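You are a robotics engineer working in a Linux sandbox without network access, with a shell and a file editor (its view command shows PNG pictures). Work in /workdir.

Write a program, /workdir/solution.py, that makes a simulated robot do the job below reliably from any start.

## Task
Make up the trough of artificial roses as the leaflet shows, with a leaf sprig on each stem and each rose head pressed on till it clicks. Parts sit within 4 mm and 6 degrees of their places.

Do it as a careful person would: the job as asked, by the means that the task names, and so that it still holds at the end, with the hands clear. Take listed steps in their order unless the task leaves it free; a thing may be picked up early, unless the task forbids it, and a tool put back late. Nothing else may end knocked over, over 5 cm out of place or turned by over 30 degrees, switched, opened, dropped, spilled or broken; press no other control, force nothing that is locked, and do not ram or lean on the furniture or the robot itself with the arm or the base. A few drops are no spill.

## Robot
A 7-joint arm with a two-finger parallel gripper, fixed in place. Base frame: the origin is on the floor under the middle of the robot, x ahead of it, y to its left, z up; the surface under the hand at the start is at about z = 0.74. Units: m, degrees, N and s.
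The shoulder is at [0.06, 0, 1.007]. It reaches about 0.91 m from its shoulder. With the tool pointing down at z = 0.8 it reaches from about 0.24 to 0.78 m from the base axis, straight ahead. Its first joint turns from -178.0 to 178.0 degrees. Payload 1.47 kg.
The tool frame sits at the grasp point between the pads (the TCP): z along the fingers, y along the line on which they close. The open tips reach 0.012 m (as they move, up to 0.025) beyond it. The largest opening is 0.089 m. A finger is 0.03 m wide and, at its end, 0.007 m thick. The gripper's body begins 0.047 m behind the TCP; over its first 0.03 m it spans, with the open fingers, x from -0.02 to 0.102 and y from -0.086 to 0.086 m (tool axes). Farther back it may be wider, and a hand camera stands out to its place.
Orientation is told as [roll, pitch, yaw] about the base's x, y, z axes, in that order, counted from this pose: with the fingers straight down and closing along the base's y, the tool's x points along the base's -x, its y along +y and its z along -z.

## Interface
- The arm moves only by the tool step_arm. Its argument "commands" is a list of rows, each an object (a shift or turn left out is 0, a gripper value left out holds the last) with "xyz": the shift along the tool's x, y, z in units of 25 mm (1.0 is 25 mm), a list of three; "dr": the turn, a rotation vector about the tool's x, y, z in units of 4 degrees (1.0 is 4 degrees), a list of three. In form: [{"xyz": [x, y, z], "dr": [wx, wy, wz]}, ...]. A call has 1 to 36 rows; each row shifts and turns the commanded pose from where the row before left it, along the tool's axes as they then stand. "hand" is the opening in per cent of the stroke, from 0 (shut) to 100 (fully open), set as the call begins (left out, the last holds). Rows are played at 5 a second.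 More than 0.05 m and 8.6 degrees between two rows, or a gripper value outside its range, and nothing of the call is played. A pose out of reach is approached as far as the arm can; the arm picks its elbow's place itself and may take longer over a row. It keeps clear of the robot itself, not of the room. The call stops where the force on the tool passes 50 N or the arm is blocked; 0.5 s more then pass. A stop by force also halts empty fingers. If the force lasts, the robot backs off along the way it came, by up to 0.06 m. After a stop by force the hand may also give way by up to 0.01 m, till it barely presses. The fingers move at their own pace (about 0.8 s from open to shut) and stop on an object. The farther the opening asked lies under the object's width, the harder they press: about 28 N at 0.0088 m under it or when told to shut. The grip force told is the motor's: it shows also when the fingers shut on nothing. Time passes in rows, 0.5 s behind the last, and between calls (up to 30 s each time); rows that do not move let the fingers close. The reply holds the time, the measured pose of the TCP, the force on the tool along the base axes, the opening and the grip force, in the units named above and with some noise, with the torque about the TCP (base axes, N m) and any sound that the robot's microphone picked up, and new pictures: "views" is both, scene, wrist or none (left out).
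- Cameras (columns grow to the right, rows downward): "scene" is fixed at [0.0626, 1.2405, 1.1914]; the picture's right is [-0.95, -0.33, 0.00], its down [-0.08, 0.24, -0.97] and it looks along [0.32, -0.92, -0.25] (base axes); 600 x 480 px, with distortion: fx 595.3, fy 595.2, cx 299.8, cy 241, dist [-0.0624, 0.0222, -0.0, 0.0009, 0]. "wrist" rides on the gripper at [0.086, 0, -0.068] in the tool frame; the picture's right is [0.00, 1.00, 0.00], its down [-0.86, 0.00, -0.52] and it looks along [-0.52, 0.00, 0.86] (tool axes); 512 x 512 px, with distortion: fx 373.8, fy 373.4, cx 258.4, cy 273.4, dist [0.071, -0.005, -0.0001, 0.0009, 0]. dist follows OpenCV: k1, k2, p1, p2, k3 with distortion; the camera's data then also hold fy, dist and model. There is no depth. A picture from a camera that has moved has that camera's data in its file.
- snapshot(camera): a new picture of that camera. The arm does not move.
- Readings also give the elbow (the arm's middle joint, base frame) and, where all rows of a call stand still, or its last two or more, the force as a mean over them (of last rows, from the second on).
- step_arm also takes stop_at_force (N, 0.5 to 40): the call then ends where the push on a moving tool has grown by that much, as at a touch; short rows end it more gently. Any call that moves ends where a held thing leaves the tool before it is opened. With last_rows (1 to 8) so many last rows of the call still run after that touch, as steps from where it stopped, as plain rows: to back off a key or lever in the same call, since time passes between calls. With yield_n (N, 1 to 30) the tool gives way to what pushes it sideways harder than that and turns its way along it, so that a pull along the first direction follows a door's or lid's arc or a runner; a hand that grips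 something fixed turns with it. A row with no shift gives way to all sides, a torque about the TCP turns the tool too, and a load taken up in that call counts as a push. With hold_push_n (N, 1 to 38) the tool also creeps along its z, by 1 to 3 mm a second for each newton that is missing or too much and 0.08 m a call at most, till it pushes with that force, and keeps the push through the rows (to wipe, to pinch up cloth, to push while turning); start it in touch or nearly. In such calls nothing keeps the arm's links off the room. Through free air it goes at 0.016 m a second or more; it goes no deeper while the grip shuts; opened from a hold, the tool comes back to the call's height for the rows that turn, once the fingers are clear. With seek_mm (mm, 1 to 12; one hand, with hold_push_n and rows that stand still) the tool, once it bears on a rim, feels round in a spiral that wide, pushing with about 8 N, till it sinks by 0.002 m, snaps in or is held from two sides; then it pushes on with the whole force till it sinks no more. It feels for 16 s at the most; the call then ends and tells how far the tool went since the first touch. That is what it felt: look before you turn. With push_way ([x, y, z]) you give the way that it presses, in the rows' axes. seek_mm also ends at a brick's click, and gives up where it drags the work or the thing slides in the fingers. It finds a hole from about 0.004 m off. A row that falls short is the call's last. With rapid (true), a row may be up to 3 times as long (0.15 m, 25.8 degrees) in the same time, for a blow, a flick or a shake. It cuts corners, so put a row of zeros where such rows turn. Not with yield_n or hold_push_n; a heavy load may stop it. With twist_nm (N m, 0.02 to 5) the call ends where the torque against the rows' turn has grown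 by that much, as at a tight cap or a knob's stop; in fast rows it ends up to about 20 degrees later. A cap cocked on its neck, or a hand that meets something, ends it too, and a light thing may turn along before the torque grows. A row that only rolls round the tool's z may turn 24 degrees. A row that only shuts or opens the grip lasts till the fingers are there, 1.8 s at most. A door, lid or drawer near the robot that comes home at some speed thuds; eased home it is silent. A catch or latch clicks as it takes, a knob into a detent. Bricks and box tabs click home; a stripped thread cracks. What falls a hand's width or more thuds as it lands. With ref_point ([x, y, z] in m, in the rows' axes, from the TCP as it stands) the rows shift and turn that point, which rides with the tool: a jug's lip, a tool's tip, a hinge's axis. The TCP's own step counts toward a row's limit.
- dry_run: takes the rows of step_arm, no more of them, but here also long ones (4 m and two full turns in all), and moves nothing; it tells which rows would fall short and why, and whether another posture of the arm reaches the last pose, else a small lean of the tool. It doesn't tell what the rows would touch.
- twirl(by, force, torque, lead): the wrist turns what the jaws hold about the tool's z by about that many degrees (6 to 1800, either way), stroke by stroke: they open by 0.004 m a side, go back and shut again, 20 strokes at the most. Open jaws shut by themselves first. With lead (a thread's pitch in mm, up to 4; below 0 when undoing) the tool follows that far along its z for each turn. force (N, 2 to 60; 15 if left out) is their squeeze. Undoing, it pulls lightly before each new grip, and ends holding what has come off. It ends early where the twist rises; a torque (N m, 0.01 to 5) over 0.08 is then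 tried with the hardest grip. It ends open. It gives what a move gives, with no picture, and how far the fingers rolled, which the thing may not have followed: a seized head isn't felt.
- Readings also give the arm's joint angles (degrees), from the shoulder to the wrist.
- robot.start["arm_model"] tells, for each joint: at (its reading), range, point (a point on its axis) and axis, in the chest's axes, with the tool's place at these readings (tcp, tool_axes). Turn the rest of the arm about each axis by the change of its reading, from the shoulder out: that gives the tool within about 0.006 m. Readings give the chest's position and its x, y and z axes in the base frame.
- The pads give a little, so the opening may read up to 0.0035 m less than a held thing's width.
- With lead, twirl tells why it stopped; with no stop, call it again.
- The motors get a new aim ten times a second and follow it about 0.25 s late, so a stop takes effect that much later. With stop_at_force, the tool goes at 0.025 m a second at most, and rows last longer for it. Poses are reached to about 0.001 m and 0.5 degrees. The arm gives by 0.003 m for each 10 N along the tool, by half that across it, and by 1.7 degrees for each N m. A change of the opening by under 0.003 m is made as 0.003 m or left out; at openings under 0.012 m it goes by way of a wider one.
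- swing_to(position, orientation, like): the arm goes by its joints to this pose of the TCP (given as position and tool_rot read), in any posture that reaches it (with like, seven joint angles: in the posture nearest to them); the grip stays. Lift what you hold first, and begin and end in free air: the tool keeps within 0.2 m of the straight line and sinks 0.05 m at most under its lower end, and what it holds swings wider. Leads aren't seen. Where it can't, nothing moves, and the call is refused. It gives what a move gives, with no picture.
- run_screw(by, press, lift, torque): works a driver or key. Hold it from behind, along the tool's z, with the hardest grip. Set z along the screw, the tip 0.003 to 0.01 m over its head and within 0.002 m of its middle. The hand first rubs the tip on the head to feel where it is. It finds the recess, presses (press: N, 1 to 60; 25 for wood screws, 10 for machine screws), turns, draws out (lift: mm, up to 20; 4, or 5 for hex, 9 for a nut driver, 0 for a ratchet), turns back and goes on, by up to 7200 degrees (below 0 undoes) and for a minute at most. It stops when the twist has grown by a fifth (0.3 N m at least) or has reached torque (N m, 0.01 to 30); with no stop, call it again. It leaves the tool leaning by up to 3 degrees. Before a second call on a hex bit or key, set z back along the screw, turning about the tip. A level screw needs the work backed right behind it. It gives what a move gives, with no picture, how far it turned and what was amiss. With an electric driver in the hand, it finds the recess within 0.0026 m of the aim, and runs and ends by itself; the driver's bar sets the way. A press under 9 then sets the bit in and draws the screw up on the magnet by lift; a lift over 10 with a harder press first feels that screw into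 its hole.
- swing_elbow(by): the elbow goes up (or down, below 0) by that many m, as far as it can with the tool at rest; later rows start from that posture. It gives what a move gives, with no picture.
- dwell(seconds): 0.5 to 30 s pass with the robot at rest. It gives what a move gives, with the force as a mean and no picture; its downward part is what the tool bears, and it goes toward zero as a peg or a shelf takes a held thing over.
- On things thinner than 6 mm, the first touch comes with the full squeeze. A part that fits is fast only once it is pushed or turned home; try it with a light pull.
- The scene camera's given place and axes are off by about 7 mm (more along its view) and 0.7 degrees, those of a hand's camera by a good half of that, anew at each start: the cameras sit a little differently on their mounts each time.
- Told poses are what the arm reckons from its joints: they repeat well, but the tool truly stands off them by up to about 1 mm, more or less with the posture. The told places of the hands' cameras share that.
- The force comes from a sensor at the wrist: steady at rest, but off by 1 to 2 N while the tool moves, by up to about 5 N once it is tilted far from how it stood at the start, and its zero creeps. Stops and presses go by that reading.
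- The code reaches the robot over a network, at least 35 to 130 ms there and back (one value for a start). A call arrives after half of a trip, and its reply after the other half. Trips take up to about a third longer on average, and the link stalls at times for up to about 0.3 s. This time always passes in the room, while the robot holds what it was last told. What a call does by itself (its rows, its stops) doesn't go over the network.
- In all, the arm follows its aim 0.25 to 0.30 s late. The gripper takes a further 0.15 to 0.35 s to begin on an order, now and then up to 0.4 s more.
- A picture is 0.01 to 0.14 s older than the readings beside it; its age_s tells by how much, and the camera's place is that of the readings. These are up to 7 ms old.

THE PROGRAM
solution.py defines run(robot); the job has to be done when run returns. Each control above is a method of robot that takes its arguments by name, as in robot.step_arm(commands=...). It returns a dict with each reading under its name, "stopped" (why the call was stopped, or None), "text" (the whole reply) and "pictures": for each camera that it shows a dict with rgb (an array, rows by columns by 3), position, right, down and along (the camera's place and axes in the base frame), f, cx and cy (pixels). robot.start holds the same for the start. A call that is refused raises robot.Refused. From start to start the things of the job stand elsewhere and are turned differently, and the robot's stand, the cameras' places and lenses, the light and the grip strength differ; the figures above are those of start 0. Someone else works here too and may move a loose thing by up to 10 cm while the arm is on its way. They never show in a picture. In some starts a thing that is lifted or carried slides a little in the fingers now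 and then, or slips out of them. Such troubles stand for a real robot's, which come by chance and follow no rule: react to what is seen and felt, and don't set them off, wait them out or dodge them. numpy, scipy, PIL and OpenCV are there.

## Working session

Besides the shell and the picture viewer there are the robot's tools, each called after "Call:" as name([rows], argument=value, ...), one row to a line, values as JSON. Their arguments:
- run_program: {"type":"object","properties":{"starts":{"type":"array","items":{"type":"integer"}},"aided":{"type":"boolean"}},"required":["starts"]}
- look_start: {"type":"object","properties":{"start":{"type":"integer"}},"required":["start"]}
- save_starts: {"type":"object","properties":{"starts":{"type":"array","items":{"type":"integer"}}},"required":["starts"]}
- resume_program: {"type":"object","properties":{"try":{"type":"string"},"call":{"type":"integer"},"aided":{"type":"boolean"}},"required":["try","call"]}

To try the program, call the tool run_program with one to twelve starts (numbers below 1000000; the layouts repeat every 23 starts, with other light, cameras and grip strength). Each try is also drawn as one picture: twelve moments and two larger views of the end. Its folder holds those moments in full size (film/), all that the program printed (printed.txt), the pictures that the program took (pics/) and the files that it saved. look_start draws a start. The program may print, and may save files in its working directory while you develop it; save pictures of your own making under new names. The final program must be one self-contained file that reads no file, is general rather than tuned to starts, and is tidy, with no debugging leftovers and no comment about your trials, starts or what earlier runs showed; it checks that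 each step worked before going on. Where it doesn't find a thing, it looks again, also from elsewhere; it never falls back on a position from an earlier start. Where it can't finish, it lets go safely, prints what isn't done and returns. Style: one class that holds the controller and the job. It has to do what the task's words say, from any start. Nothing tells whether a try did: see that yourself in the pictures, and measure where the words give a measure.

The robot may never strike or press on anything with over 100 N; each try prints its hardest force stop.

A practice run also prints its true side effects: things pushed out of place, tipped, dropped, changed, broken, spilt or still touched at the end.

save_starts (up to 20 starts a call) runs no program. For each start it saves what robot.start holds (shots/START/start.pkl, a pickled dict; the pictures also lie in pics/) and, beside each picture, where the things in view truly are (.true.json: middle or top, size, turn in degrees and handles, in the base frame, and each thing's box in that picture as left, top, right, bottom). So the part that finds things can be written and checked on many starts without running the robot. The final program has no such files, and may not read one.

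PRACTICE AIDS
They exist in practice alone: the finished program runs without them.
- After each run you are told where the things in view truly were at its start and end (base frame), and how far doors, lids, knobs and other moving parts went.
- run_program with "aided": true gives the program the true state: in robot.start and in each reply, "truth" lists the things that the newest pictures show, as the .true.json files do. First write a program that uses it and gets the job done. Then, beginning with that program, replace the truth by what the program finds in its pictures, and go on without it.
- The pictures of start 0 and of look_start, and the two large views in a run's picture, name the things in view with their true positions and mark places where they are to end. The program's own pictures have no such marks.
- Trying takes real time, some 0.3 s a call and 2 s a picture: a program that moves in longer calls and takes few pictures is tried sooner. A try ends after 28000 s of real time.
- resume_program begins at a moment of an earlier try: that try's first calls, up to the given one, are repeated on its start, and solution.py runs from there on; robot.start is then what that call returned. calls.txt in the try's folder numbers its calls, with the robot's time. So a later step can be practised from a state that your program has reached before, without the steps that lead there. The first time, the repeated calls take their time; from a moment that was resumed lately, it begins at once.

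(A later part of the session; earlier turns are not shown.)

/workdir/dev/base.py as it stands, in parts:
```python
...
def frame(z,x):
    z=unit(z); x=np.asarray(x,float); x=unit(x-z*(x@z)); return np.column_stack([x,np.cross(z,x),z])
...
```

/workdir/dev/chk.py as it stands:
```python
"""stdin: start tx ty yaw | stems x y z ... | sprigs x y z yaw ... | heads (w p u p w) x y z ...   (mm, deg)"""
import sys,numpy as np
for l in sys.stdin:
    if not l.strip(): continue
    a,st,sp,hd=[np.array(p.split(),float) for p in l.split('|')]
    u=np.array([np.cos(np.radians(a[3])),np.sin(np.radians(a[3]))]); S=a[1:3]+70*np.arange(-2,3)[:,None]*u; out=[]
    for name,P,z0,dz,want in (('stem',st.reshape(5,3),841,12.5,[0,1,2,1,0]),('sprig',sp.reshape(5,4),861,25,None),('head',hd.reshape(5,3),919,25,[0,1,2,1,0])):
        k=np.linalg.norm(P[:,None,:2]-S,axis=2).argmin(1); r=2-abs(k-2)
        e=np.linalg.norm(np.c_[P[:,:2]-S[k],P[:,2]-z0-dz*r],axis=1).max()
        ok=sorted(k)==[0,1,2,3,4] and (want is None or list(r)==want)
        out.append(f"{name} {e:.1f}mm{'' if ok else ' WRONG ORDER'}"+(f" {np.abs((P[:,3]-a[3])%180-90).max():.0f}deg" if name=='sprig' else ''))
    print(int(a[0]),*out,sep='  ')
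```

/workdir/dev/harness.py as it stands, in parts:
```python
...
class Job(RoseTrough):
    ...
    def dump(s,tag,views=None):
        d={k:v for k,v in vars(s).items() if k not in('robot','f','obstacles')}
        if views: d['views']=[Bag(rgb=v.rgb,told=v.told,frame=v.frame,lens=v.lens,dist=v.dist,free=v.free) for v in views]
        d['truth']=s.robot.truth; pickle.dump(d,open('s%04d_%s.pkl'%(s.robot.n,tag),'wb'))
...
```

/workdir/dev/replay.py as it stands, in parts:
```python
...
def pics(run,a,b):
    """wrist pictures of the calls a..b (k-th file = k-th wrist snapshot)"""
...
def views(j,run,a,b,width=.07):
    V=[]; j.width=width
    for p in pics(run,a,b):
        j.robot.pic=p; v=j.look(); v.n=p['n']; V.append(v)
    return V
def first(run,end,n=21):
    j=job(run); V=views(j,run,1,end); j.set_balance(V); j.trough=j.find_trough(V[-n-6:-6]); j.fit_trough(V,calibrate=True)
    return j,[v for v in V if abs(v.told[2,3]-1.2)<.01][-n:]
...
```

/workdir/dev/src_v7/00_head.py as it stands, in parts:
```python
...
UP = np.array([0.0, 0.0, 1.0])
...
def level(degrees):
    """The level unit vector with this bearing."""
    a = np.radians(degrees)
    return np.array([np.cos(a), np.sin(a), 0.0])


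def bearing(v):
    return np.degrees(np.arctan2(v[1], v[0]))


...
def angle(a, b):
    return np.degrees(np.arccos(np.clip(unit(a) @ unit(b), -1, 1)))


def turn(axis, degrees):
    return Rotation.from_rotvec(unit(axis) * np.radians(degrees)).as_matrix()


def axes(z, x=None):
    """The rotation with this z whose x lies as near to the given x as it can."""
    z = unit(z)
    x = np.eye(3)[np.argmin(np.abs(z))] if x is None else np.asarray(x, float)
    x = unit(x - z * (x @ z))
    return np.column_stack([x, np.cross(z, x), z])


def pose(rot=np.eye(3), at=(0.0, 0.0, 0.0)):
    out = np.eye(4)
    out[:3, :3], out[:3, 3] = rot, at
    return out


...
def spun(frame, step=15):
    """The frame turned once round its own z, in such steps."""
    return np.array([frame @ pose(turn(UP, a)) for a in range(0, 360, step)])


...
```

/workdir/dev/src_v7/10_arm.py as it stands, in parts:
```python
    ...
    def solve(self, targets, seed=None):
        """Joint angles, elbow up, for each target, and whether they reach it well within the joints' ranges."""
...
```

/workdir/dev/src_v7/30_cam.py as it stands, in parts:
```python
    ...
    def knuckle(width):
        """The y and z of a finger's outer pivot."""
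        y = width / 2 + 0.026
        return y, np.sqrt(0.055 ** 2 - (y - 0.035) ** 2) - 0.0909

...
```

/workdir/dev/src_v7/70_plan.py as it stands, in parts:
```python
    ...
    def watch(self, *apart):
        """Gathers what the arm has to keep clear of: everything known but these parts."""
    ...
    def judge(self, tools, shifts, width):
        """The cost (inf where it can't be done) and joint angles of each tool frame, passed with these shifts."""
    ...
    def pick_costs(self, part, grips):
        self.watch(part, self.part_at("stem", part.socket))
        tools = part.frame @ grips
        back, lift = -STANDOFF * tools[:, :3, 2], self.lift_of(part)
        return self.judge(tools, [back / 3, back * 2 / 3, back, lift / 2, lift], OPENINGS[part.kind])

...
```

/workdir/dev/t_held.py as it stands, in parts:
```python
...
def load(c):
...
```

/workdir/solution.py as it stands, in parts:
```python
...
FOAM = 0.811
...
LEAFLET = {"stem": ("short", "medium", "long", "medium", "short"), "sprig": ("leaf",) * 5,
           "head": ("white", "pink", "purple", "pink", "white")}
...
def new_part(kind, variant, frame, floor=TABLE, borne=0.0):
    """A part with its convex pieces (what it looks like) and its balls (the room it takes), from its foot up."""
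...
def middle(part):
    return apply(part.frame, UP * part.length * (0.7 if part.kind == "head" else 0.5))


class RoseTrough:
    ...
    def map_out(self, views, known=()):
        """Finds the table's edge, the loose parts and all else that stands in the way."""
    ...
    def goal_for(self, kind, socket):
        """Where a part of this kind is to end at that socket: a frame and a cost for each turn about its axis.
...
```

View /workdir/runs/030_start93/film.png

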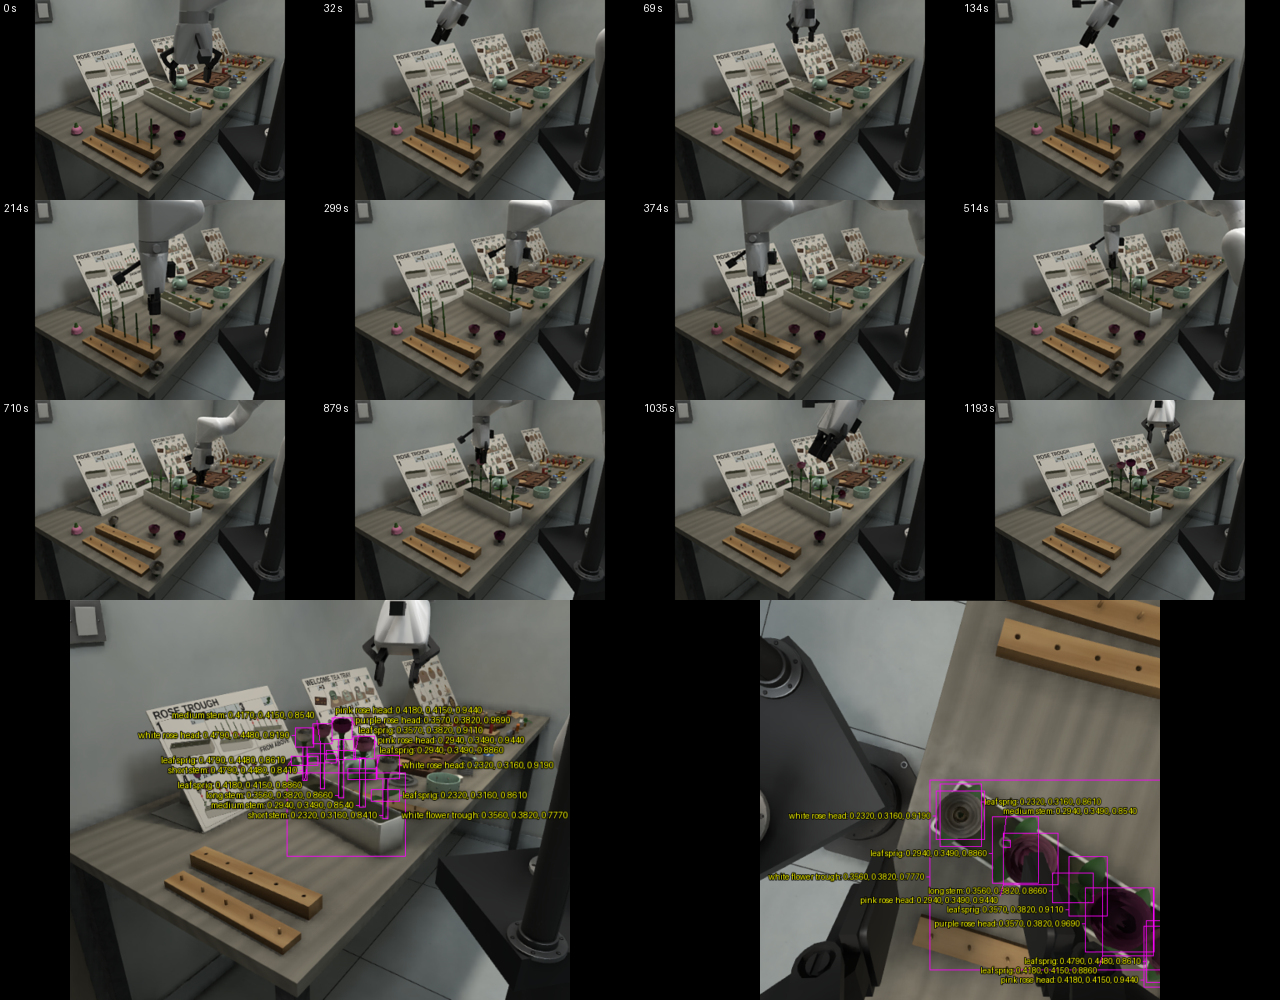

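Call:
run_program(starts=[96,97,98,99,100,101,102,103])

```text
start 96: the program ran to its end; ended at 1071 s after 908 calls; force stops 0; side effects: none; picture: runs/031_start96/film.png
truly, at the start (base frame, m): white flower trough middle [0.565, 0.137, 0.777], turned -89.0 degrees; short stem middle [0.535, 0.379, 0.814], turned -99.0 degrees; leaf sprig middle [0.376, -0.065, 0.75], turned 16.0 degrees; medium stem middle [0.595, 0.369, 0.826], turned -99.0 degrees; leaf sprig middle [0.453, -0.031, 0.752], turned -77.0 degrees; long stem middle [0.713, 0.349, 0.839], turned -99.0 degrees; leaf sprig middle [0.655, 0.004, 0.75], turned 115.0 degrees; medium stem middle [0.654, 0.359, 0.826], turned -99.0 degrees; leaf sprig middle [0.643, -0.097, 0.764], turned -32.0 degrees; short stem middle [0.475, 0.39, 0.813], turned -99.0 degrees; leaf sprig middle [0.442, 0.102, 0.75], turned 94.0 degrees; white rose head middle [0.723, 0.46, 0.762], turned 122.0 degrees; pink rose head middle [0.359, 0.509, 0.762], turned 55.0 degrees; purple rose head middle [0.505, 0.476, 0.776], turned -163.0 degrees; pink rose head middle [0.67, 0.209, 0.762], turned 148.0 degrees; white rose head middle [0.38, 0.2, 0.762], turned -59.0 degrees
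truly, at the end (base frame, m): white flower trough middle [0.566, 0.137, 0.777], turned -89.0 degrees; short stem middle [0.563, 0.277, 0.841], turned -113.0 degrees; leaf sprig middle [0.564, 0.207, 0.886], turned 2.0 degrees; medium stem middle [0.566, 0.067, 0.854], turned -129.0 degrees; leaf sprig middle [0.562, 0.276, 0.861], turned 1.0 degrees; long stem middle [0.566, 0.137, 0.866], turned -115.0 degrees; leaf sprig middle [0.568, -0.003, 0.861], turned 180.0 degrees; medium stem middle [0.564, 0.207, 0.854], turned -127.0 degrees; leaf sprig middle [0.566, 0.136, 0.911], turned -1.0 degrees; short stem middle [0.568, -0.003, 0.841], turned -145.0 degrees; leaf sprig middle [0.566, 0.066, 0.886], turned 1.0 degrees; white rose head middle [0.563, 0.277, 0.919], turned 121.0 degrees; pink rose head middle [0.566, 0.067, 0.944], turned -4.0 degrees; purple rose head middle [0.566, 0.136, 0.969], turned 168.0 degrees; pink rose head middle [0.564, 0.207, 0.944], turned 150.0 degrees; white rose head middle [0.568, -0.003, 0.919], turned -88.0 degrees
setback: the leaf sprig has moved away from the fingers
the trough is made up

start 97: the program ran to its end; ended at 887 s after 744 calls; force stops 0; side effects: none; picture: runs/031_start97/film.png
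truly, at the start (base frame, m): white flower trough middle [0.33, 0.408, 0.777], turned -45.0 degrees; short stem middle [0.145, 0.527, 0.814], turned -43.0 degrees; leaf sprig middle [0.269, 0.313, 0.75], turned 116.0 degrees; medium stem middle [0.186, 0.571, 0.826], turned -43.0 degrees; leaf sprig middle [0.36, 0.206, 0.75], turned 12.0 degrees; long stem middle [0.269, 0.658, 0.839], turned -43.0 degrees; leaf sprig middle [0.506, 0.327, 0.753], turned -42.0 degrees; medium stem middle [0.227, 0.615, 0.826], turned -43.0 degrees; leaf sprig middle [0.444, 0.501, 0.75], turned -50.0 degrees; short stem middle [0.102, 0.482, 0.813], turned -43.0 degrees; leaf sprig middle [0.378, 0.093, 0.75], turned 113.0 degrees; white rose head middle [0.347, 0.609, 0.762], turned -134.0 degrees; pink rose head middle [0.133, 0.417, 0.762], turned -153.0 degrees; purple rose head middle [0.054, 0.566, 0.776], turned -115.0 degrees; pink rose head middle [0.181, 0.734, 0.762], turned -127.0 degrees; white rose head middle [0.12, 0.632, 0.776], turned 112.0 degrees
truly, at the end (base frame, m): white flower trough middle [0.33, 0.408, 0.777], turned -45.0 degrees; short stem middle [0.232, 0.507, 0.841], turned -58.0 degrees; leaf sprig middle [0.379, 0.358, 0.886], turned -135.0 degrees; medium stem middle [0.281, 0.458, 0.854], turned -57.0 degrees; leaf sprig middle [0.281, 0.458, 0.886], turned 45.0 degrees; long stem middle [0.33, 0.408, 0.866], turned -44.0 degrees; leaf sprig middle [0.33, 0.408, 0.911], turned 44.0 degrees; medium stem middle [0.379, 0.359, 0.854], turned -73.0 degrees; leaf sprig middle [0.429, 0.308, 0.861], turned -135.0 degrees; short stem middle [0.429, 0.309, 0.841], turned -90.0 degrees; leaf sprig middle [0.232, 0.507, 0.861], turned -135.0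 degrees; white rose head middle [0.429, 0.309, 0.919], turned -149.0 degrees; pink rose head middle [0.281, 0.458, 0.944], turned -168.0 degrees; purple rose head middle [0.33, 0.408, 0.969], turned -145.0 degrees; pink rose head middle [0.38, 0.358, 0.944], turned -164.0 degrees; white rose head middle [0.232, 0.507, 0.919], turned 96.0 degrees
the trough is made up

start 98: the program ran to its end; ended at 1213 s after 938 calls; force stops 0; side effects: none; picture: runs/031_start98/film.png
truly, at the start (base frame, m): white flower trough middle [0.271, 0.379, 0.777], turned 96.0 degrees; short stem middle [0.162, 0.57, 0.814], turned -45.0 degrees; leaf sprig middle [0.363, 0.087, 0.751], turned -80.0 degrees; medium stem middle [0.205, 0.613, 0.826], turned -45.0 degrees; leaf sprig middle [0.521, 0.153, 0.75], turned 32.0 degrees; long stem middle [0.291, 0.697, 0.839], turned -45.0 degrees; leaf sprig middle [0.505, 0.433, 0.75], turned 155.0 degrees; medium stem middle [0.248, 0.655, 0.826], turned -45.0 degrees; leaf sprig middle [0.524, 0.276, 0.764], turned 165.0 degrees; short stem middle [0.117, 0.528, 0.813], turned -45.0 degrees; leaf sprig middle [0.569, 0.347, 0.75], turned 143.0 degrees; white rose head middle [0.2, 0.718, 0.776], turned -43.0 degrees; pink rose head middle [0.013, 0.572, 0.762], turned -62.0 degrees; purple rose head middle [0.119, 0.63, 0.776], turned 37.0 degrees; pink rose head middle [0.27, 0.801, 0.756], turned -50.0 degrees; white rose head middle [0.16, 0.674, 0.776], turned 117.0 degrees
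truly, at the end (base frame, m): white flower trough middle [0.271, 0.379, 0.777], turned 96.0 degrees; short stem middle [0.286, 0.24, 0.841], turned -86.0 degrees; leaf sprig middle [0.278, 0.309, 0.886], turned 3.0 degrees; medium stem middle [0.279, 0.309, 0.854], turned -70.0 degrees; leaf sprig middle [0.256, 0.518, 0.861], turned 7.0 degrees; long stem middle [0.271, 0.379, 0.866], turned -54.0 degrees; leaf sprig middle [0.286, 0.24, 0.861], turned -175.0 degrees; medium stem middle [0.264, 0.448, 0.854], turned -65.0 degrees; leaf sprig middle [0.271, 0.378, 0.911], turned -173.0 degrees; short stem middle [0.256, 0.518, 0.841], turned -54.0 degrees; leaf sprig middle [0.264, 0.448, 0.886], turned -174.0 degrees; white rose head middle [0.256, 0.518, 0.919], turned -52.0 degrees; pink rose head middle [0.279, 0.309, 0.944], turned -100.0 degrees; purple rose head middle [0.271, 0.378, 0.969], turned 14.0 degrees; pink rose head middle [0.265, 0.448, 0.944], turned 29.0 degrees; white rose head middle [0.286, 0.24, 0.919], turned 78.0 degrees
setback: the pink head can't be gripped where it lies
the trough is made up

start 99: the program ran to its end; ended at 949 s after 810 calls; force stops 0; side effects: none; picture: runs/031_start99/film.png
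truly, at the start (base frame, m): white flower trough middle [0.351, 0.449, 0.777], turned -45.0 degrees; short stem middle [0.174, 0.577, 0.814], turned -44.0 degrees; leaf sprig middle [0.379, 0.197, 0.75], turned -131.0 degrees; medium stem middle [0.216, 0.62, 0.826], turned -44.0 degrees; leaf sprig middle [0.628, 0.213, 0.75], turned 113.0 degrees; long stem middle [0.299, 0.706, 0.839], turned -44.0 degrees; leaf sprig middle [0.325, 0.247, 0.75], turned 44.0 degrees; medium stem middle [0.257, 0.663, 0.826], turned -44.0 degrees; leaf sprig middle [0.6, 0.348, 0.764], turned 158.0 degrees; short stem middle [0.13, 0.533, 0.813], turned -44.0 degrees; leaf sprig middle [0.426, 0.568, 0.75], turned -120.0 degrees; white rose head middle [0.24, 0.361, 0.762], turned 8.0 degrees; pink rose head middle [0.147, 0.455, 0.762], turned -137.0 degrees; purple rose head middle [0.108, 0.609, 0.776], turned 37.0 degrees; pink rose head middle [0.296, 0.795, 0.762], turned 150.0 degrees; white rose head middle [0.148, 0.653, 0.776], turned 117.0 degrees
truly, at the end (base frame, m): white flower trough middle [0.351, 0.449, 0.777], turned -45.0 degrees; short stem middle [0.252, 0.548, 0.841], turned -58.0 degrees; leaf sprig middle [0.302, 0.498, 0.886], turned -135.0 degrees; medium stem middle [0.302, 0.498, 0.854], turned -59.0 degrees; leaf sprig middle [0.4, 0.399, 0.886], turned -135.0 degrees; long stem middle [0.35, 0.449, 0.866], turned -59.0 degrees; leaf sprig middle [0.252, 0.547, 0.861], turned 45.0 degrees; medium stem middle [0.4, 0.399, 0.854], turned -74.0 degrees; leaf sprig middle [0.351, 0.449, 0.911], turned -135.0 degrees; short stem middle [0.45, 0.35, 0.841], turned -89.0 degrees; leaf sprig middle [0.45, 0.349, 0.861], turned -136.0 degrees;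 white rose head middle [0.45, 0.35, 0.919], turned -6.0 degrees; pink rose head middle [0.302, 0.498, 0.944], turned -152.0 degrees; purple rose head middle [0.35, 0.449, 0.969], turned 7.0 degrees; pink rose head middle [0.4, 0.399, 0.944], turned 135.0 degrees; white rose head middle [0.252, 0.548, 0.919], turned 103.0 degrees
the trough is made up

start 100: the program ran to its end; ended at 1152 s after 954 calls; force stops 0; side effects: none; picture: runs/031_start100/film.png
truly, at the start (base frame, m): white flower trough middle [0.295, 0.332, 0.777], turned -37.0 degrees; short stem middle [0.191, 0.522, 0.814], turned -45.0 degrees; leaf sprig middle [0.437, 0.376, 0.75], turned -83.0 degrees; medium stem middle [0.234, 0.565, 0.826], turned -45.0 degrees; leaf sprig middle [0.504, 0.462, 0.75], turned -102.0 degrees; long stem middle [0.32, 0.65, 0.839], turned -45.0 degrees; leaf sprig middle [0.495, 0.273, 0.751], turned 149.0 degrees; medium stem middle [0.277, 0.607, 0.826], turned -45.0 degrees; leaf sprig middle [0.566, 0.353, 0.75], turned 57.0 degrees; short stem middle [0.147, 0.479, 0.813], turned -45.0 degrees; leaf sprig middle [0.677, 0.33, 0.75], turned 53.0 degrees; white rose head middle [0.395, 0.495, 0.762], turned 96.0 degrees; pink rose head middle [0.036, 0.478, 0.762], turned -68.0 degrees; purple rose head middle [0.36, 0.602, 0.762], turned -154.0 degrees; pink rose head middle [0.315, 0.539, 0.762], turned -131.0 degrees; white rose head middle [0.443, 0.555, 0.762], turned 121.0 degrees
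truly, at the end (base frame, m): white flower trough middle [0.295, 0.332, 0.777], turned -37.0 degrees; short stem middle [0.184, 0.417, 0.841], turned -52.0 degrees; leaf sprig middle [0.406, 0.246, 0.861], turned -128.0 degrees; medium stem middle [0.239, 0.374, 0.854], turned -52.0 degrees; leaf sprig middle [0.184, 0.416, 0.861], turned -126.0 degrees; long stem middle [0.295, 0.332, 0.866], turned -55.0 degrees; leaf sprig middle [0.296, 0.331, 0.911], turned 52.0 degrees; medium stem middle [0.35, 0.289, 0.854], turned -68.0 degrees; leaf sprig middle [0.239, 0.374, 0.886], turned 54.0 degrees; short stem middle [0.406, 0.247, 0.841], turned -106.0 degrees; leaf sprig middle [0.35, 0.289, 0.886], turned 53.0 degrees; white rose head middle [0.184, 0.417, 0.919], turned 126.0 degrees; pink rose head middle [0.351, 0.289, 0.944], turned -122.0 degrees; purple rose head middle [0.296, 0.331, 0.969], turned -158.0 degrees; pink rose head middle [0.24, 0.374, 0.944], turned -141.0 degrees; white rose head middle [0.406, 0.247, 0.919], turned -82.0 degrees
setback: the white head has moved away from the fingers
the trough is made up

start 101: the program ran to its end; ended at 1377 s after 1164 calls; force stops 0; side effects: none; picture: runs/031_start101/film.png
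truly, at the start (base frame, m): white flower trough middle [0.467, 0.464, 0.777], turned -24.0 degrees; short stem middle [0.231, 0.53, 0.814], turned -39.0 degrees; leaf sprig middle [0.405, 0.179, 0.75], turned 87.0 degrees; medium stem middle [0.27, 0.577, 0.826], turned -39.0 degrees; leaf sprig middle [0.542, 0.128, 0.75], turned 83.0 degrees; long stem middle [0.346, 0.669, 0.839], turned -39.0 degrees; leaf sprig middle [0.653, 0.199, 0.75], turned -58.0 degrees; medium stem middle [0.308, 0.623, 0.826], turned -39.0 degrees; leaf sprig middle [0.298, 0.354, 0.75], turned -26.0 degrees; short stem middle [0.191, 0.483, 0.813], turned -39.0 degrees; leaf sprig middle [0.392, 0.301, 0.75], turned -121.0 degrees; white rose head middle [0.236, 0.433, 0.762], turned 31.0 degrees; pink rose head middle [0.042, 0.485, 0.762], turned -82.0 degrees; purple rose head middle [0.216, 0.663, 0.776], turned -157.0 degrees; pink rose head middle [0.308, 0.785, 0.762], turned -144.0 degrees; white rose head middle [0.115, 0.427, 0.762], turned 48.0 degrees
truly, at the end (base frame, m): white flower trough middle [0.467, 0.464, 0.777], turned -24.0 degrees; short stem middle [0.595, 0.408, 0.841], turned -77.0 degrees; leaf sprig middle [0.595, 0.407, 0.861], turned 66.0 degrees; medium stem middle [0.403, 0.493, 0.854], turned -45.0 degrees; leaf sprig middle [0.403, 0.492, 0.886], turned 66.0 degrees; long stem middle [0.467, 0.464, 0.866], turned -64.0 degrees; leaf sprig middle [0.531, 0.436, 0.886], turned 66.0 degrees; medium stem middle [0.531, 0.436, 0.854], turned -64.0 degrees; leaf sprig middle [0.467, 0.464, 0.911], turned 67.0 degrees; short stem middle [0.339, 0.521, 0.841], turned -47.0 degrees; leaf sprig middle [0.339, 0.52, 0.861], turned -115.0 degrees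; white rose head middle [0.595, 0.407, 0.919], turned -8.0 degrees; pink rose head middle [0.403, 0.493, 0.944], turned -119.0 degrees; purple rose head middle [0.466, 0.464, 0.969], turned 180.0 degrees; pink rose head middle [0.395, 0.775, 0.757], turned -92.0 degrees; white rose head middle [0.339, 0.521, 0.919], turned 24.0 degrees
setback: the pink head has moved away from the fingers
setback: the pink head can't be gripped where it lies
setback: the pink head can't be gripped where it lies
setback: the pink head can't be gripped where it lies
setback: the pink head can't be gripped where it lies
setback: the pink head can't be gripped where it lies
setback: the pink head can't be gripped where it lies
not done: the pink head at socket 4

start 102: the program ran to its end; ended at 884 s after 754 calls; force stops 0; side effects: none; picture: runs/031_start102/film.png
truly, at the start (base frame, m): white flower trough middle [0.428, 0.491, 0.777], turned -48.0 degrees; short stem middle [0.191, 0.593, 0.814], turned -45.0 degrees; leaf sprig middle [0.457, 0.193, 0.75], turned 147.0 degrees; medium stem middle [0.234, 0.636, 0.826], turned -45.0 degrees; leaf sprig middle [0.544, 0.187, 0.75], turned 140.0 degrees; long stem middle [0.32, 0.72, 0.839], turned -45.0 degrees; leaf sprig middle [0.385, 0.371, 0.75], turned 100.0 degrees; medium stem middle [0.277, 0.678, 0.826], turned -45.0 degrees; leaf sprig middle [0.272, 0.397, 0.75], turned -155.0 degrees; short stem middle [0.147, 0.55, 0.813], turned -45.0 degrees; leaf sprig middle [0.636, 0.445, 0.75], turned -153.0 degrees; white rose head middle [0.309, 0.808, 0.762], turned 3.0 degrees; pink rose head middle [0.027, 0.577, 0.762], turned -97.0 degrees; purple rose head middle [0.14, 0.654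, 0.776], turned 35.0 degrees; pink rose head middle [0.443, 0.654, 0.762], turned 42.0 degrees; white rose head middle [0.18, 0.495, 0.762], turned 73.0 degrees
truly, at the end (base frame, m): white flower trough middle [0.428, 0.491, 0.777], turned -48.0 degrees; short stem middle [0.334, 0.594, 0.841], turned -63.0 degrees; leaf sprig middle [0.475, 0.438, 0.886], turned -138.0 degrees; medium stem middle [0.381, 0.542, 0.854], turned -63.0 degrees; leaf sprig middle [0.521, 0.386, 0.861], turned -138.0 degrees; long stem middle [0.428, 0.49, 0.866], turned -63.0 degrees; leaf sprig middle [0.381, 0.542, 0.886], turned 42.0 degrees; medium stem middle [0.474, 0.439, 0.854], turned -63.0 degrees; leaf sprig middle [0.334, 0.594, 0.861], turned -139.0 degrees; short stem middle [0.521, 0.386, 0.841], turned -92.0 degrees; leaf sprig middle [0.428, 0.491, 0.911], turned -138.0 degrees; white rose head middle [0.522, 0.386, 0.919], turned -30.0 degrees; pink rose head middle [0.475, 0.438, 0.944], turned -144.0 degrees; purple rose head middle [0.428, 0.491, 0.969], turned 18.0 degrees; pink rose head middle [0.381, 0.542, 0.944], turned 39.0 degrees; white rose head middle [0.334, 0.594, 0.919], turned 55.0 degrees
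the trough is made up

start 103: the program ran to its end; ended at 922 s after 736 calls; force stops 0; side effects: none; picture: runs/031_start103/film.png
truly, at the start (base frame, m): white flower trough middle [0.433, 0.377, 0.777], turned -45.0 degrees; short stem middle [0.227, 0.487, 0.814], turned -45.0 degrees; leaf sprig middle [0.407, 0.151, 0.75], turned 92.0 degrees; medium stem middle [0.27, 0.529, 0.826], turned -45.0 degrees; leaf sprig middle [0.608, 0.121, 0.751], turned 144.0 degrees; long stem middle [0.355, 0.614, 0.839], turned -45.0 degrees; leaf sprig middle [0.496, 0.187, 0.751], turned 143.0 degrees; medium stem middle [0.312, 0.572, 0.826], turned -45.0 degrees; leaf sprig middle [0.645, 0.263, 0.764], turned -46.0 degrees; short stem middle [0.182, 0.444, 0.813], turned -45.0 degrees; leaf sprig middle [0.368, 0.286, 0.75], turned -79.0 degrees; white rose head middle [0.38, 0.704, 0.762], turned -1.0 degrees; pink rose head middle [0.231, 0.305, 0.762], turned -95.0 degrees; purple rose head middle [0.226, 0.409, 0.762], turned 44.0 degrees; pink rose head middle [0.489, 0.545, 0.762], turned 111.0 degrees; white rose head middle [0.2, 0.591, 0.776], turned 117.0 degrees
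truly, at the end (base frame, m): white flower trough middle [0.433, 0.377, 0.777], turned -45.0 degrees; short stem middle [0.531, 0.278, 0.841], turned -93.0 degrees; leaf sprig middle [0.531, 0.278, 0.861], turned 46.0 degrees; medium stem middle [0.482, 0.328, 0.854], turned -75.0 degrees; leaf sprig middle [0.334, 0.476, 0.861], turned -133.0 degrees; long stem middle [0.433, 0.377, 0.866], turned -64.0 degrees; leaf sprig middle [0.482, 0.327, 0.886], turned -133.0 degrees; medium stem middle [0.383, 0.427, 0.854], turned -60.0 degrees; leaf sprig middle [0.433, 0.377, 0.911], turned 45.0 degrees; short stem middle [0.334, 0.476, 0.841], turned -60.0 degrees; leaf sprig middle [0.383, 0.427, 0.886], turned -134.0 degrees; white rose head middle [0.531, 0.277, 0.919], turned -31.0 degrees; pink rose head middle [0.383, 0.427, 0.944], turned -96.0 degrees; purple rose head middle [0.433, 0.377, 0.969], turned 14.0 degrees; pink rose head middle [0.482, 0.327, 0.944], turned 95.0 degrees; white rose head middle [0.334, 0.476, 0.919], turned 102.0 degrees
the trough is made up
```

```bash
cd /workdir/dev
python3 chk.py <<'E'
96 566 137 -89|563 277 841 566 67 854 566 137 866 564 207 854 568 -3 841|564 207 886 2 562 276 861 1 568 -3 861 180 566 136 911 -1 566 66 886 1|563 277 919 566 67 944 566 136 969 564 207 944 568 -3 919
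97 330 408 -45|232 507 841 281 458 854 330 408 866 379 359 854 429 309 841|379 358 886 -135 281 458 886 45 330 408 911 44 429 308 861 -135 232 507 861 -135|429 309 919 281 458 944 330 408 969 380 358 944 232 507 919
98 271 379 96|286 240 841 279 309 854 271 379 866 264 448 854 256 518 841|278 309 886 3 256 518 861 7 286 240 861 -175 271 378 911 -173 264 448 886 -174|256 518 919 279 309 944 271 378 969 265 448 944 286 240 919
99 351 449 -45|252 548 841 302 498 854 350 449 866 400 399 854 450 350 841|302 498 886 -135 400 399 886 -135 252 547 861 45 351 449 911 -135 450 349 861 -136|450 350 919 302 498 944 350 449 969 400 399 944 252 548 919
100 295 332 -37|184 417 841 239 374 854 295 332 866 350 289 854 406 247 841|406 246 861 -128 184 416 861 -126 296 331 911 52 239 374 886 54 350 289 886 53|184 417 919 351 289 944 296 331 969 240 374 944 406 247 919
102 428 491 -48|334 594 841 381 542 854 428 490 866 474 439 854 521 386 841|475 438 886 -138 521 386 861 -138 381 542 886 42 334 594 861 -139 428 491 911 -138|522 386 919 475 438 944 428 491 969 381 542 944 334 594 919
103 433 377 -45|531 278 841 482 328 854 433 377 866 383 427 854 334 476 841|531 278 861 46 334 476 861 -133 482 327 886 -133 433 377 911 45 383 427 886 -134|531 277 919 383 427 944 433 377 969 482 327 944 334 476 919
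E
R=../runs/031_start101; awk '{print $1,$2,$3,$4}' $R/calls.txt | sed -n '1p;600p'; python3 - <<'E'
from replay import *
P=pics('031_start101',1,2000)
for p in P:
    e=np.array(p['position']); 
    if np.hypot(e[0]-.33,e[1]-.76)<.17 and e[2]<1.1: print(p['n'],np.round(e,2),end='; ')
E
```

```text
96  stem 1.3mm  sprig 1.8mm 2deg  head 1.2mm
97  stem 1.0mm  sprig 1.0mm 1deg  head 1.0mm
98  stem 0.9mm  sprig 1.0mm 3deg  head 1.5mm
99  stem 1.0mm  sprig 1.0mm 1deg  head 1.0mm
100  stem 1.4mm  sprig 1.9mm 1deg  head 1.4mm
102  stem 1.2mm  sprig 1.2mm 1deg  head 1.1mm
103  stem 1.0mm  sprig 1.0mm 2deg  head 1.4mm
1 1.2 s step_arm
600 693.0 s snapshot
95 [0.37 0.6  1.03]; 101 [0.34 0.64 1.03]; 103 [0.37 0.6  1.03]; 110 [0.37 0.6  1.03]; 116 [0.33 0.62 1.05]; 119 [0.26 0.62 1.  ]; 121 [0.3  0.6  1.02]; 130 [0.25 0.61 0.98]; 153 [0.3  0.66 1.02]; 155 [0.34 0.65 1.04]; 157 [0.29 0.63 1.07]; 159 [0.25 0.67 1.04]; 164 [0.3  0.66 1.  ]; 174 [0.41 0.63 1.05]; 202 [0.36 0.7  1.02]; 204 [0.39 0.68 1.04]; 206 [0.33 0.67 1.07]; 208 [0.31 0.72 1.04]; 213 [0.36 0.7  1.  ]; 250 [0.38 0.72 1.06]; 252 [0.42 0.7  1.08]; 254 [0.36 0.69 1.1 ]; 259 [0.39 0.73 1.04]; 307 [0.37 0.61 1.06]; 322 [0.38 0.61 1.03]; 513 [0.35 0.61 1.06]; 539 [0.36 0.62 1.09]; 653 [0.31 0.79 0.94]; 655 [0.35 0.77 0.95]; 657 [0.29 0.74 0.95]; 659 [0.26 0.79 0.95]; 662 [0.32 0.82 0.89]; 949 [0.28 0.72 0.93]; 951 [0.31 0.7  0.94]; 953 [0.25 0.7  0.97]; 955 [0.24 0.76 0.94]; 958 [0.28 0.72 0.87]; 960 [0.28 0.72 0.87]; 962 [0.28 0.72 0.91]; 
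```

```bash
cd /workdir/dev; cat src/70_plan.py | sed -n 1,182p
```

```text
    # ---------------------------------------------------------------- keeping clear

    def hand_balls(self, width):
        """Balls (x, y, z, radius) that take up the hand's room at this opening."""
        y, z = self.knuckle(width)
        pad, tip = width / 2, z + 0.061
        corner = 0.035 - 0.091j + (y - 0.035 + (z + 0.091) * 1j) * (0.0435 + 0.018j) / (0.0355 + 0.042j)
        finger = [(x, pad + 0.0035, tip - back, 0.004)
                  for x in (-0.011, -0.004, 0.004, 0.011) for back in (0.004, 0.012)]
        finger += [(x, pad + out, tip, 0.0) for x in (-0.015, 0.015) for out in (0.0, 0.007)]
        finger += [(x, pad + 0.007, tip - back, 0.009) for x in (-0.008, 0.008) for back in (0.024, 0.038)]
        finger += [(0, pad + 0.014, tip - 0.052, 0.016), (0, y, z, 0.015), (0, corner.real, corner.imag, 0.014),
                   (0, corner.real / 2 + 0.0175, corner.imag / 2 - 0.0455, 0.018), (0, 0.028, -0.068, 0.026),
                   (0, 0.016, -0.105, 0.042), (0, 0.01, -0.14, 0.044)]
        body = [(0, 0, -0.068, 0.026), (0.089, 0, -0.074, 0.028), (0.062, 0, -0.098, 0.018), (-0.052, 0, -0.105, 0.03),
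                (0, 0, -0.18, 0.054), (0, 0, -0.22, 0.054), (0, 0, -0.26, 0.056)]
        return np.vstack([finger, np.array(finger) * [1, -1, 1, 1], body])

    @staticmethod
    def balls_of(part):
        return np.c_[apply(part.frame, part.balls[:, :3]), part.balls[:, 3]]

    def watch(self, *apart):
        """Gathers what the arm has to keep clear of: everything known but these parts."""
        points = [self.scenery]
        if self.trough is not None:
            x, y = (np.linspace(-half, half, int(half / 0.0025)) for half in TROUGH_HALF)
            foam = np.array([(a, b, 0) for a in x for b in y])
            walls = foam[np.any(np.abs(foam[:, :2]) > TROUGH_HALF - 0.006, 1)]
            points += [apply(self.trough, foam)]
            points += [apply(self.trough, walls + UP * (z - FOAM)) for z in np.arange(RIM, TABLE, -0.005)]
        globe = unit(np.random.default_rng(0).normal(size=(80, 3)))
        for part in self.loose + self.placed:
            if not any(part is other for other in apart):
                points += [ball[:3] + ball[3] * globe[:int(ball[3] * 4500)] for ball in self.balls_of(part)]
        self.obstacles = spatial.cKDTree(np.vstack(points))

    def clearance(self, q, width, held=None):
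        """For each row of joint angles, the least gap between the arm, with what it holds, and all else."""
        joints, directions, tools = self.chain(q)
        balls = self.hand_balls(width) if held is None else np.vstack([self.hand_balls(width), self.balls_of(held)])
        forearm = joints[:, None, 4] - directions[:, None, 4] * np.arange(5)[:, None] * 0.06
        centres = np.hstack([np.swapaxes(tools[:, :3, :3] @ balls[:, :3].T + tools[:, :3, 3:], 1, 2), forearm])
        radii = np.r_[balls[:, 3], np.full(5, 0.075)]
        gaps = centres[..., 2] - self.ground
        for group, reach in ((radii < 0.02, 0.04), (radii >= 0.02, 0.1)):
            nearest = self.obstacles.query(centres[:, group], distance_upper_bound=reach)[0]
            gaps[:, group] = np.minimum(gaps[:, group], nearest)
        from_column = np.linalg.norm((centres - self.shoulder)[:, :-3, :2], axis=2) - 0.085
        return np.minimum(np.min(gaps - radii, 1), np.min(from_column - radii[:-3], 1)).clip(max=0.02)

    def inland(self, points):
        """How far inside the table's edge these points lie."""
        return -np.max(points[..., :2] @ self.table[:, :2].T + self.table[:, 2], -1)

    def route(self, goal):
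        """Joint angles that lead clear of everything to the goal; a held part stays low and over the table."""
        start, levers = self.q, np.array([0.7, 0.7, 0.3, 0.6, 0.3, 0.35, 0.12])
        count = 260
        share, wrist_lead = self.random.uniform(-0.4, 1.4, (count, 1)), self.random.normal(0, 0.25, (count, 1))
        seeds = start + np.clip(share + wrist_lead * (np.arange(7) > 3), 0, 1) * (goal - start)
        tools = self.chain(seeds)[2]
        tools[:, :2, 3] += self.random.normal(0, 1, (count, 2)) * self.random.choice([0.005, 0.04, 0.1], (count, 1))
        tools[:, 2, 3] += self.random.uniform(0, 1, count) ** 1.5 * np.maximum(1.16 - tools[:, 2, 3], 0.06)
        vias, reached = self.solve(tools, seeds)
        nodes = np.vstack([start, goal, vias[reached]])
        room = self.clearance(nodes, self.width, self.held)
        useful = (room > 0.014) | (np.arange(len(nodes)) < 2)
        nodes, room = nodes[useful], room[useful]
        burden = np.ones(len(nodes))
        if self.held:
            centres = apply_all(self.chain(nodes)[2], middle(self.held))
            burden += 8 * (centres[:, 2] - TABLE) + 60 * np.maximum(0, 0.08 - self.inland(centres))
        lengths = np.linalg.norm(np.radians(nodes[:, None] - nodes) * levers, axis=2)
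        costs = lengths * (burden[:, None] + burden) / 2 + 0.06
        clear = set()
        for _ in range(600):
            total, before = csgraph.dijkstra(costs, indices=0, return_predecessors=True)
            if not np.isfinite(total[1]):
                break
            way = [1]
            while way[0]:
                way.insert(0, before[way[0]])
            for a, b in zip(way, way[1:]):
                if (a, b) not in clear:
                    run = np.linspace(0, lengths[a, b], int(lengths[a, b] / 0.01) + 3)
                    needed = np.minimum(np.minimum(room[a] + 0.1 * run, room[b] + 0.1 * run[::-1]) - 0.002, 0.012)
                    leg = np.linspace(nodes[a], nodes[b], len(run))
                    if np.any(self.clearance(leg, self.width, self.held) < needed):
                        costs[a, b] = costs[b, a] = 0
                        break
                    clear.add((a, b))
            else:
                return nodes[way]
        return None

    def travel(self, target, like=None):
        """Brings the tool to the target by a clear way."""
        goal, reached = self.solve(target, like)
        tries = (self.route(goal[0]) for _ in range(3 if reached[0] else 0))
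        way = next((way for way in tries if way is not None), None)
        if way is None:
            raise RuntimeError("there is no clear way")
        for a, b in zip(way, way[1:]):
            if self.held:
                self.trace(a, b)
            else:
                length = np.linalg.norm(np.diff(self.chain(np.linspace(a, b, 30))[2][:, :3, 3], axis=0), axis=1).sum()
                stops = np.linspace(a, b, int(max(length / 0.3, np.abs(b - a).max() / 100)) + 2)
                for leg in zip(stops, stops[1:]):
                    self.swing(*leg)

    def nearby(self, target, margin=0.006):
        """Whether the tool can go straight to the target."""
        q, reached = self.solve(between(self.aim, target, int(gap(self.aim, target)[0] / 0.012) + 1), self.q)
        margin = min(margin, self.clearance(self.q, self.width, self.held)[0] - 0.002)
        return reached.all() and self.clearance(q, self.width, self.held).min() > margin

    # ---------------------------------------------------------------- choosing grips

    def grips(self, part):
        """Ways to hold the part, best first: a cost and the tool's frame in the part's, to be turned about its axis."""
        tip = self.knuckle(WIDTHS[part.kind])[1] + 0.061
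        heights = {"stem": part.length - np.array([0.018, 0.04, 0.082, 0.115]), "sprig": [0.016, 0.0035],
                   "head": [0.036, 0.032]}[part.kind]
        spots = ((0, 0.016, 0.0), (0, 0.009, 0.5), (0.008, 0.007, 1.0), (0, 0.0045, 2.0), (0.011, 0.004, 3.0),
                 (0, 0.003, 4.0), (0.011, 0.003, 4.5))
        found = []
        for rank, height in enumerate(heights):
            for tilt in (0, 10, 20, 30, 40, 50, 60, 75, 90, 105, 120, 130, 140, 150, 165, 180):
                for side in {1, -1 if tilt % 180 else 1}:
                    rot = turn([0, 1, 0], side * tilt) @ np.diag([1.0, -1, -1])
                    for across, back, cost in spots:
                        for x in {across, -across}:
                            frame = pose(rot, UP * height - rot @ [x, 0, tip - back])
                            corners = apply(frame, [(-0.015, 0, tip), (0.015, 0, tip)])[:, 2]
                            if part.kind == "stem":
                                fits = tilt <= 90 and (rank == 0 or tilt >= 50)
                            elif part.kind == "sprig" and rank == 0:
                                fits = tilt <= 90 and corners.min() > 0.0098
                            elif part.kind == "sprig":
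                                fits = tilt >= 90 and corners.max() < 0.009
                            else:
                                fits = back > 0.005
                            if fits:
                                found.append((tilt / 15 + cost + rank + 0.3 * (side < 0), frame))
        return sorted(found, key=lambda entry: entry[0])

    def judge(self, tools, shifts, width):
        """The cost (inf where it can't be done) and joint angles of each tool frame, passed with these shifts."""
        q, reached = self.solve(tools)
        cost, room = np.full(len(tools), np.inf), np.full(len(tools), 0.02)
        alive = np.flatnonzero(reached & (np.abs(q[:, 6]) < 163) & (q[:, 5] > -75) & (q[:, 3] < 162))
        for shift in [np.zeros(3), *shifts]:
            moved = tools.copy()
            moved[:, :3, 3] += shift
            if len(alive):
                there, reached = self.solve(moved[alive], q[alive])
                room[alive] = np.minimum(room[alive], self.clearance(there, width))
                alive = alive[reached & (room[alive] > 0.0004) & (np.abs(there - q[alive]).max(1) < 60)]
        strain = np.maximum(0, 42 - q[:, 3]) / 8 + np.maximum(0, 20 - np.abs(q[:, 5])) / 15 + np.abs(q[:, 6] / 150) ** 3
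        cost[alive] = (strain + 6 * np.maximum(0, 1 - room / 0.008) ** 2)[alive]
        return cost, q

    @staticmethod
    def lift_of(part):
        """The shift that takes a loose part off what it rests on."""
        return (part.frame[:3, 2] if part.frame[2, 2] > 0.8 else UP) * (0.04 if part.socket is None else 0.0)

    def pick_costs(self, part, grips):
        self.watch(part, self.part_at("stem", part.socket))
        tools = part.frame @ grips
        back, lift = -STANDOFF * tools[:, :3, 2], self.lift_of(part)
        return self.judge(tools, [back / 3, back * 2 / 3, back, lift / 2, lift], OPENINGS[part.kind])

    def place_costs(self, part, grip, goal):
        tools = goal.frames @ grip
        back, rise = -STANDOFF * tools[:, :3, 2], UP * goal.rise
        cost, q = self.judge(tools, [rise / 2, rise, back / 2, back], OPENINGS[part.kind])
        apt_to_pivot = part.kind == "head" and goal.stem is not None and angle(grip[:3, 2], -UP) > 80
        return cost + goal.costs + 18 * apt_to_pivot, q
```

```bash
cd /workdir/dev; python3 - <<'E'
from replay import *
P={p['n']:p for p in pics('031_start101',940,1060)}
print(sorted(P))
far=[n for n in sorted(P) if n>965 and np.hypot(P[n]['position'][0]-.395,P[n]['position'][1]-.775)<.2]
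print(far)
ns=[949,955,958,960,962]+far[:3]
ims=[cv2.putText(cv2.resize(P[n]['rgb'],(384,384))[:,:,::-1].copy(),str(n),(5,20),0,.7,(0,255,255),2) for n in ns]
while len(ims)<8: ims.append(ims[0]*0)
cv2.imwrite('a.png',np.vstack([np.hstack(ims[:4]),np.hstack(ims[4:])]))
E
sed -n '955,966p' ../runs/031_start101/calls.txt | cut -c1-160
```

```text
[941, 943, 945, 949, 951, 953, 955, 958, 960, 962, 966, 968, 970, 972, 974, 993, 995, 997, 999, 1001, 1003, 1005, 1007, 1009, 1011, 1016, 1018, 1020, 1022, 1024, 1026, 1028, 1030, 1032, 1034, 1036, 1038, 1040, 1042, 1044, 1046, 1048, 1050, 1052, 1054, 1056, 1058, 1060]
[1026, 1028]
955 1105.2 s snapshot
956 1106.6 s step_arm
957 1110.5 s step_arm
958 1110.6 s snapshot
959 1112.5 s step_arm
960 1112.6 s snapshot
961 1114.6 s step_arm
962 1114.7 s snapshot
963 1115.9 s step_arm
964 1118.7 s step_arm
965 1120.3 s step_arm
966 1120.3 s snapshot
```

View /workdir/dev/a.png

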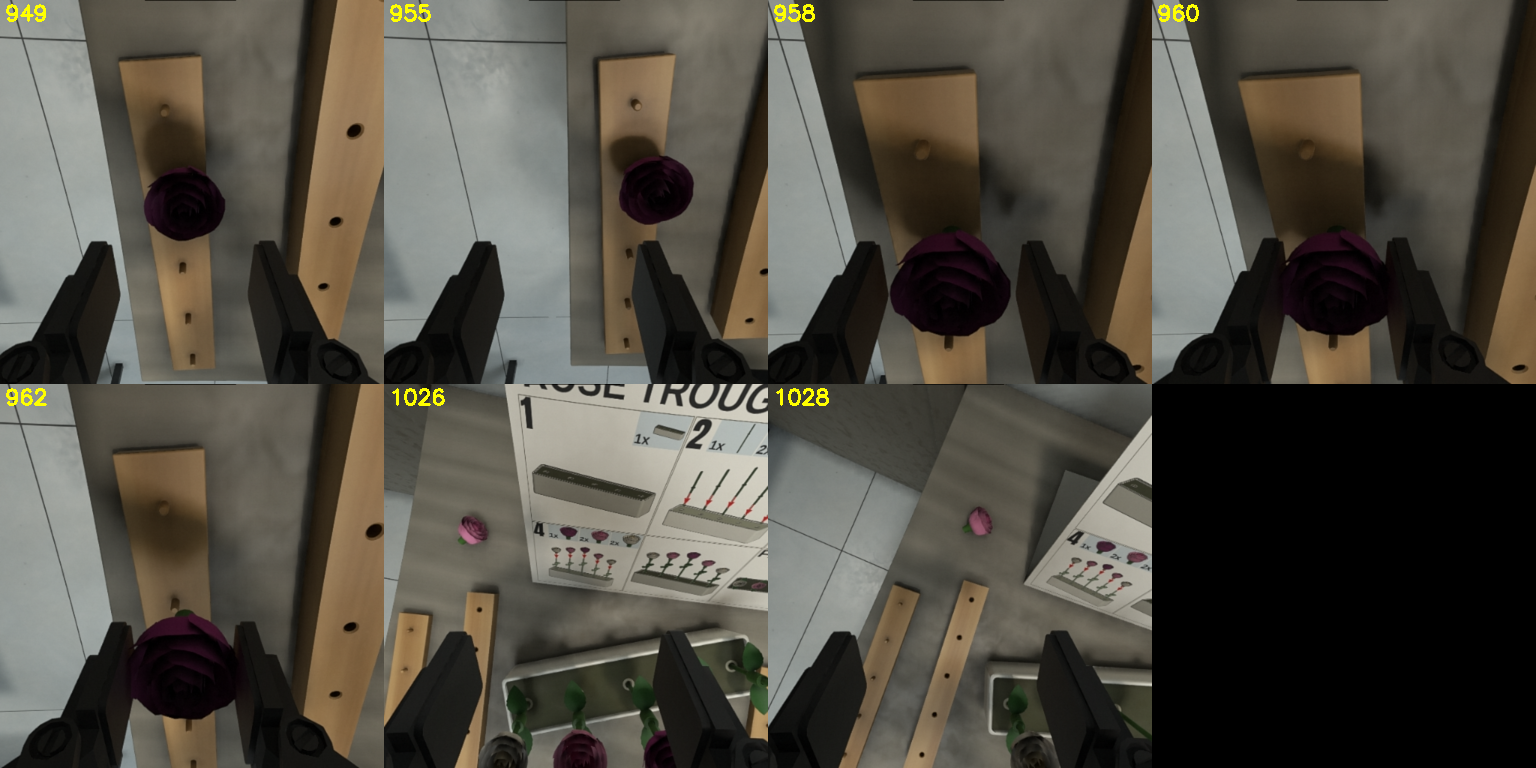

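```bash
cd /workdir/dev
cat > t_101.py <<'E'
import sys
from replay import *
run=sys.argv[1]; a,b=int(sys.argv[2]),int(sys.argv[3])
j,V=first(run,90); j.map_out(V); print(len(V),[(p.name,middle(p).round(2).tolist()) for p in j.loose if p.kind=='head'])
for k in range(5):
    for kind in ('stem','sprig'):
        p=new_part(kind,LEAFLET[kind][k],j.goal_for(kind,k).frames[0],FOAM); p.socket=k; j.placed.append(p)
for k in map(int,sys.argv[4]):
    p=new_part('head',LEAFLET['head'][k],j.goal_for('head',k).frames[0],FOAM); p.socket=k; j.placed.append(p)
V=[v for v in views(j,run,a,b) if abs(v.told[2,3]-1.2)<.01]; print([v.n for v in V]); j.map_out(V)
for p in j.loose: print(p.name,middle(p).round(3),p.frame[:3,2].round(2),round(p.borne,2))
j.robot=None; pickle.dump(j,open('/tmp/j%s.pkl'%run.split('start')[1],'wb'))
E
python3 t_101.py 031_start101 1013 1075 0412 2>&1 | tail
```

```text
21 [('purple head', [0.22, 0.66, 0.79]), ('pink head', [0.31, 0.78, 0.77]), ('pink head', [0.04, 0.49, 0.77]), ('white head', [0.12, 0.43, 0.77]), ('white head', [0.24, 0.43, 0.77])]
[1016, 1018, 1020, 1022, 1024, 1026, 1028, 1030, 1032, 1034, 1036, 1038, 1040, 1042, 1044, 1046, 1048, 1050, 1052, 1054, 1056, 1058, 1060, 1062, 1064, 1066, 1068, 1070, 1072, 1074]
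pink head [0.402 0.775 0.761] [0.91 0.   0.41] 0.93
```

```bash
cd /workdir/dev; cat > t_skew.py <<'E'
from replay import *
j=pickle.load(open('/tmp/j101.pkl','rb')); p=j.loose[0]
at=middle(p); az=bearing(at-j.shoulder); print('az',az,'axis bearing',bearing(p.frame[:3,2]))
for lean in (0,15,20,25,30,40,50,60):
    T=np.array([pose(turn(level(az+90),-lean)@axes(-UP,level(az+y)),at) for y in range(0,360,30)])
    j.watch(p); q,ok=j.solve(T); c,_=j.judge(T,[-.06*T[:,:3,2]],.06); print(lean,ok.astype(int),np.round(c,1),'q4',q[:,3].round()[0])
tip=j.knuckle(.041)[1]+.061
for skew in (0,20,-20,40,-40,60,-60):
    best=(np.inf,)
    for tilt in range(-170,181,10):
        for back in (.016,.009):
            rot=turn([0,1,0],tilt)@np.diag([1.,-1,-1])@turn(UP,skew); g=pose(rot,UP*.031-rot@[0,0,tip-back])
            c,q=j.pick_costs(p,spun(np.eye(4))@g); k=c.argmin()
            if c[k]<best[0]: T=p.frame@spun(np.eye(4))[k]@g; best=(round(c[k],1),tilt,back,'lean',round(angle(T[:3,2],-UP)),'roll',round(90-angle(T[:3,1],UP)))
    print(skew,best)
E
python3 t_skew.py
```

```text
az 66.17259756104663 axis bearing 0.12223624133014402
0 [0 0 0 0 0 0 0 0 0 0 0 0] [inf inf inf inf inf inf inf inf inf inf inf inf] q4 20.0
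15 [0 0 0 0 0 0 0 0 0 0 0 0] [inf inf inf inf inf inf inf inf inf inf inf inf] q4 32.0
20 [0 0 0 0 0 0 0 0 0 0 0 0] [inf inf inf inf inf inf inf inf inf inf inf inf] q4 30.0
25 [0 0 0 0 0 0 0 0 0 0 0 0] [inf inf inf inf inf inf inf inf inf inf inf inf] q4 27.0
30 [0 0 0 0 0 0 0 0 0 0 0 0] [inf inf inf inf inf inf inf inf inf inf inf inf] q4 27.0
40 [1 1 1 1 1 1 0 1 1 1 1 1] [inf inf inf inf inf inf inf inf inf inf inf inf] q4 43.0
50 [1 1 1 1 1 1 0 1 1 1 1 1] [inf inf inf inf inf inf inf inf inf inf inf inf] q4 53.0
60 [1 1 1 1 1 1 0 1 1 1 1 1] [inf inf inf inf inf inf inf inf inf inf inf inf] q4 54.0
0 (inf,)
20 (inf,)
-20 (inf,)
40 (inf,)
-40 (inf,)
60 (inf,)
-60 (inf,)
```

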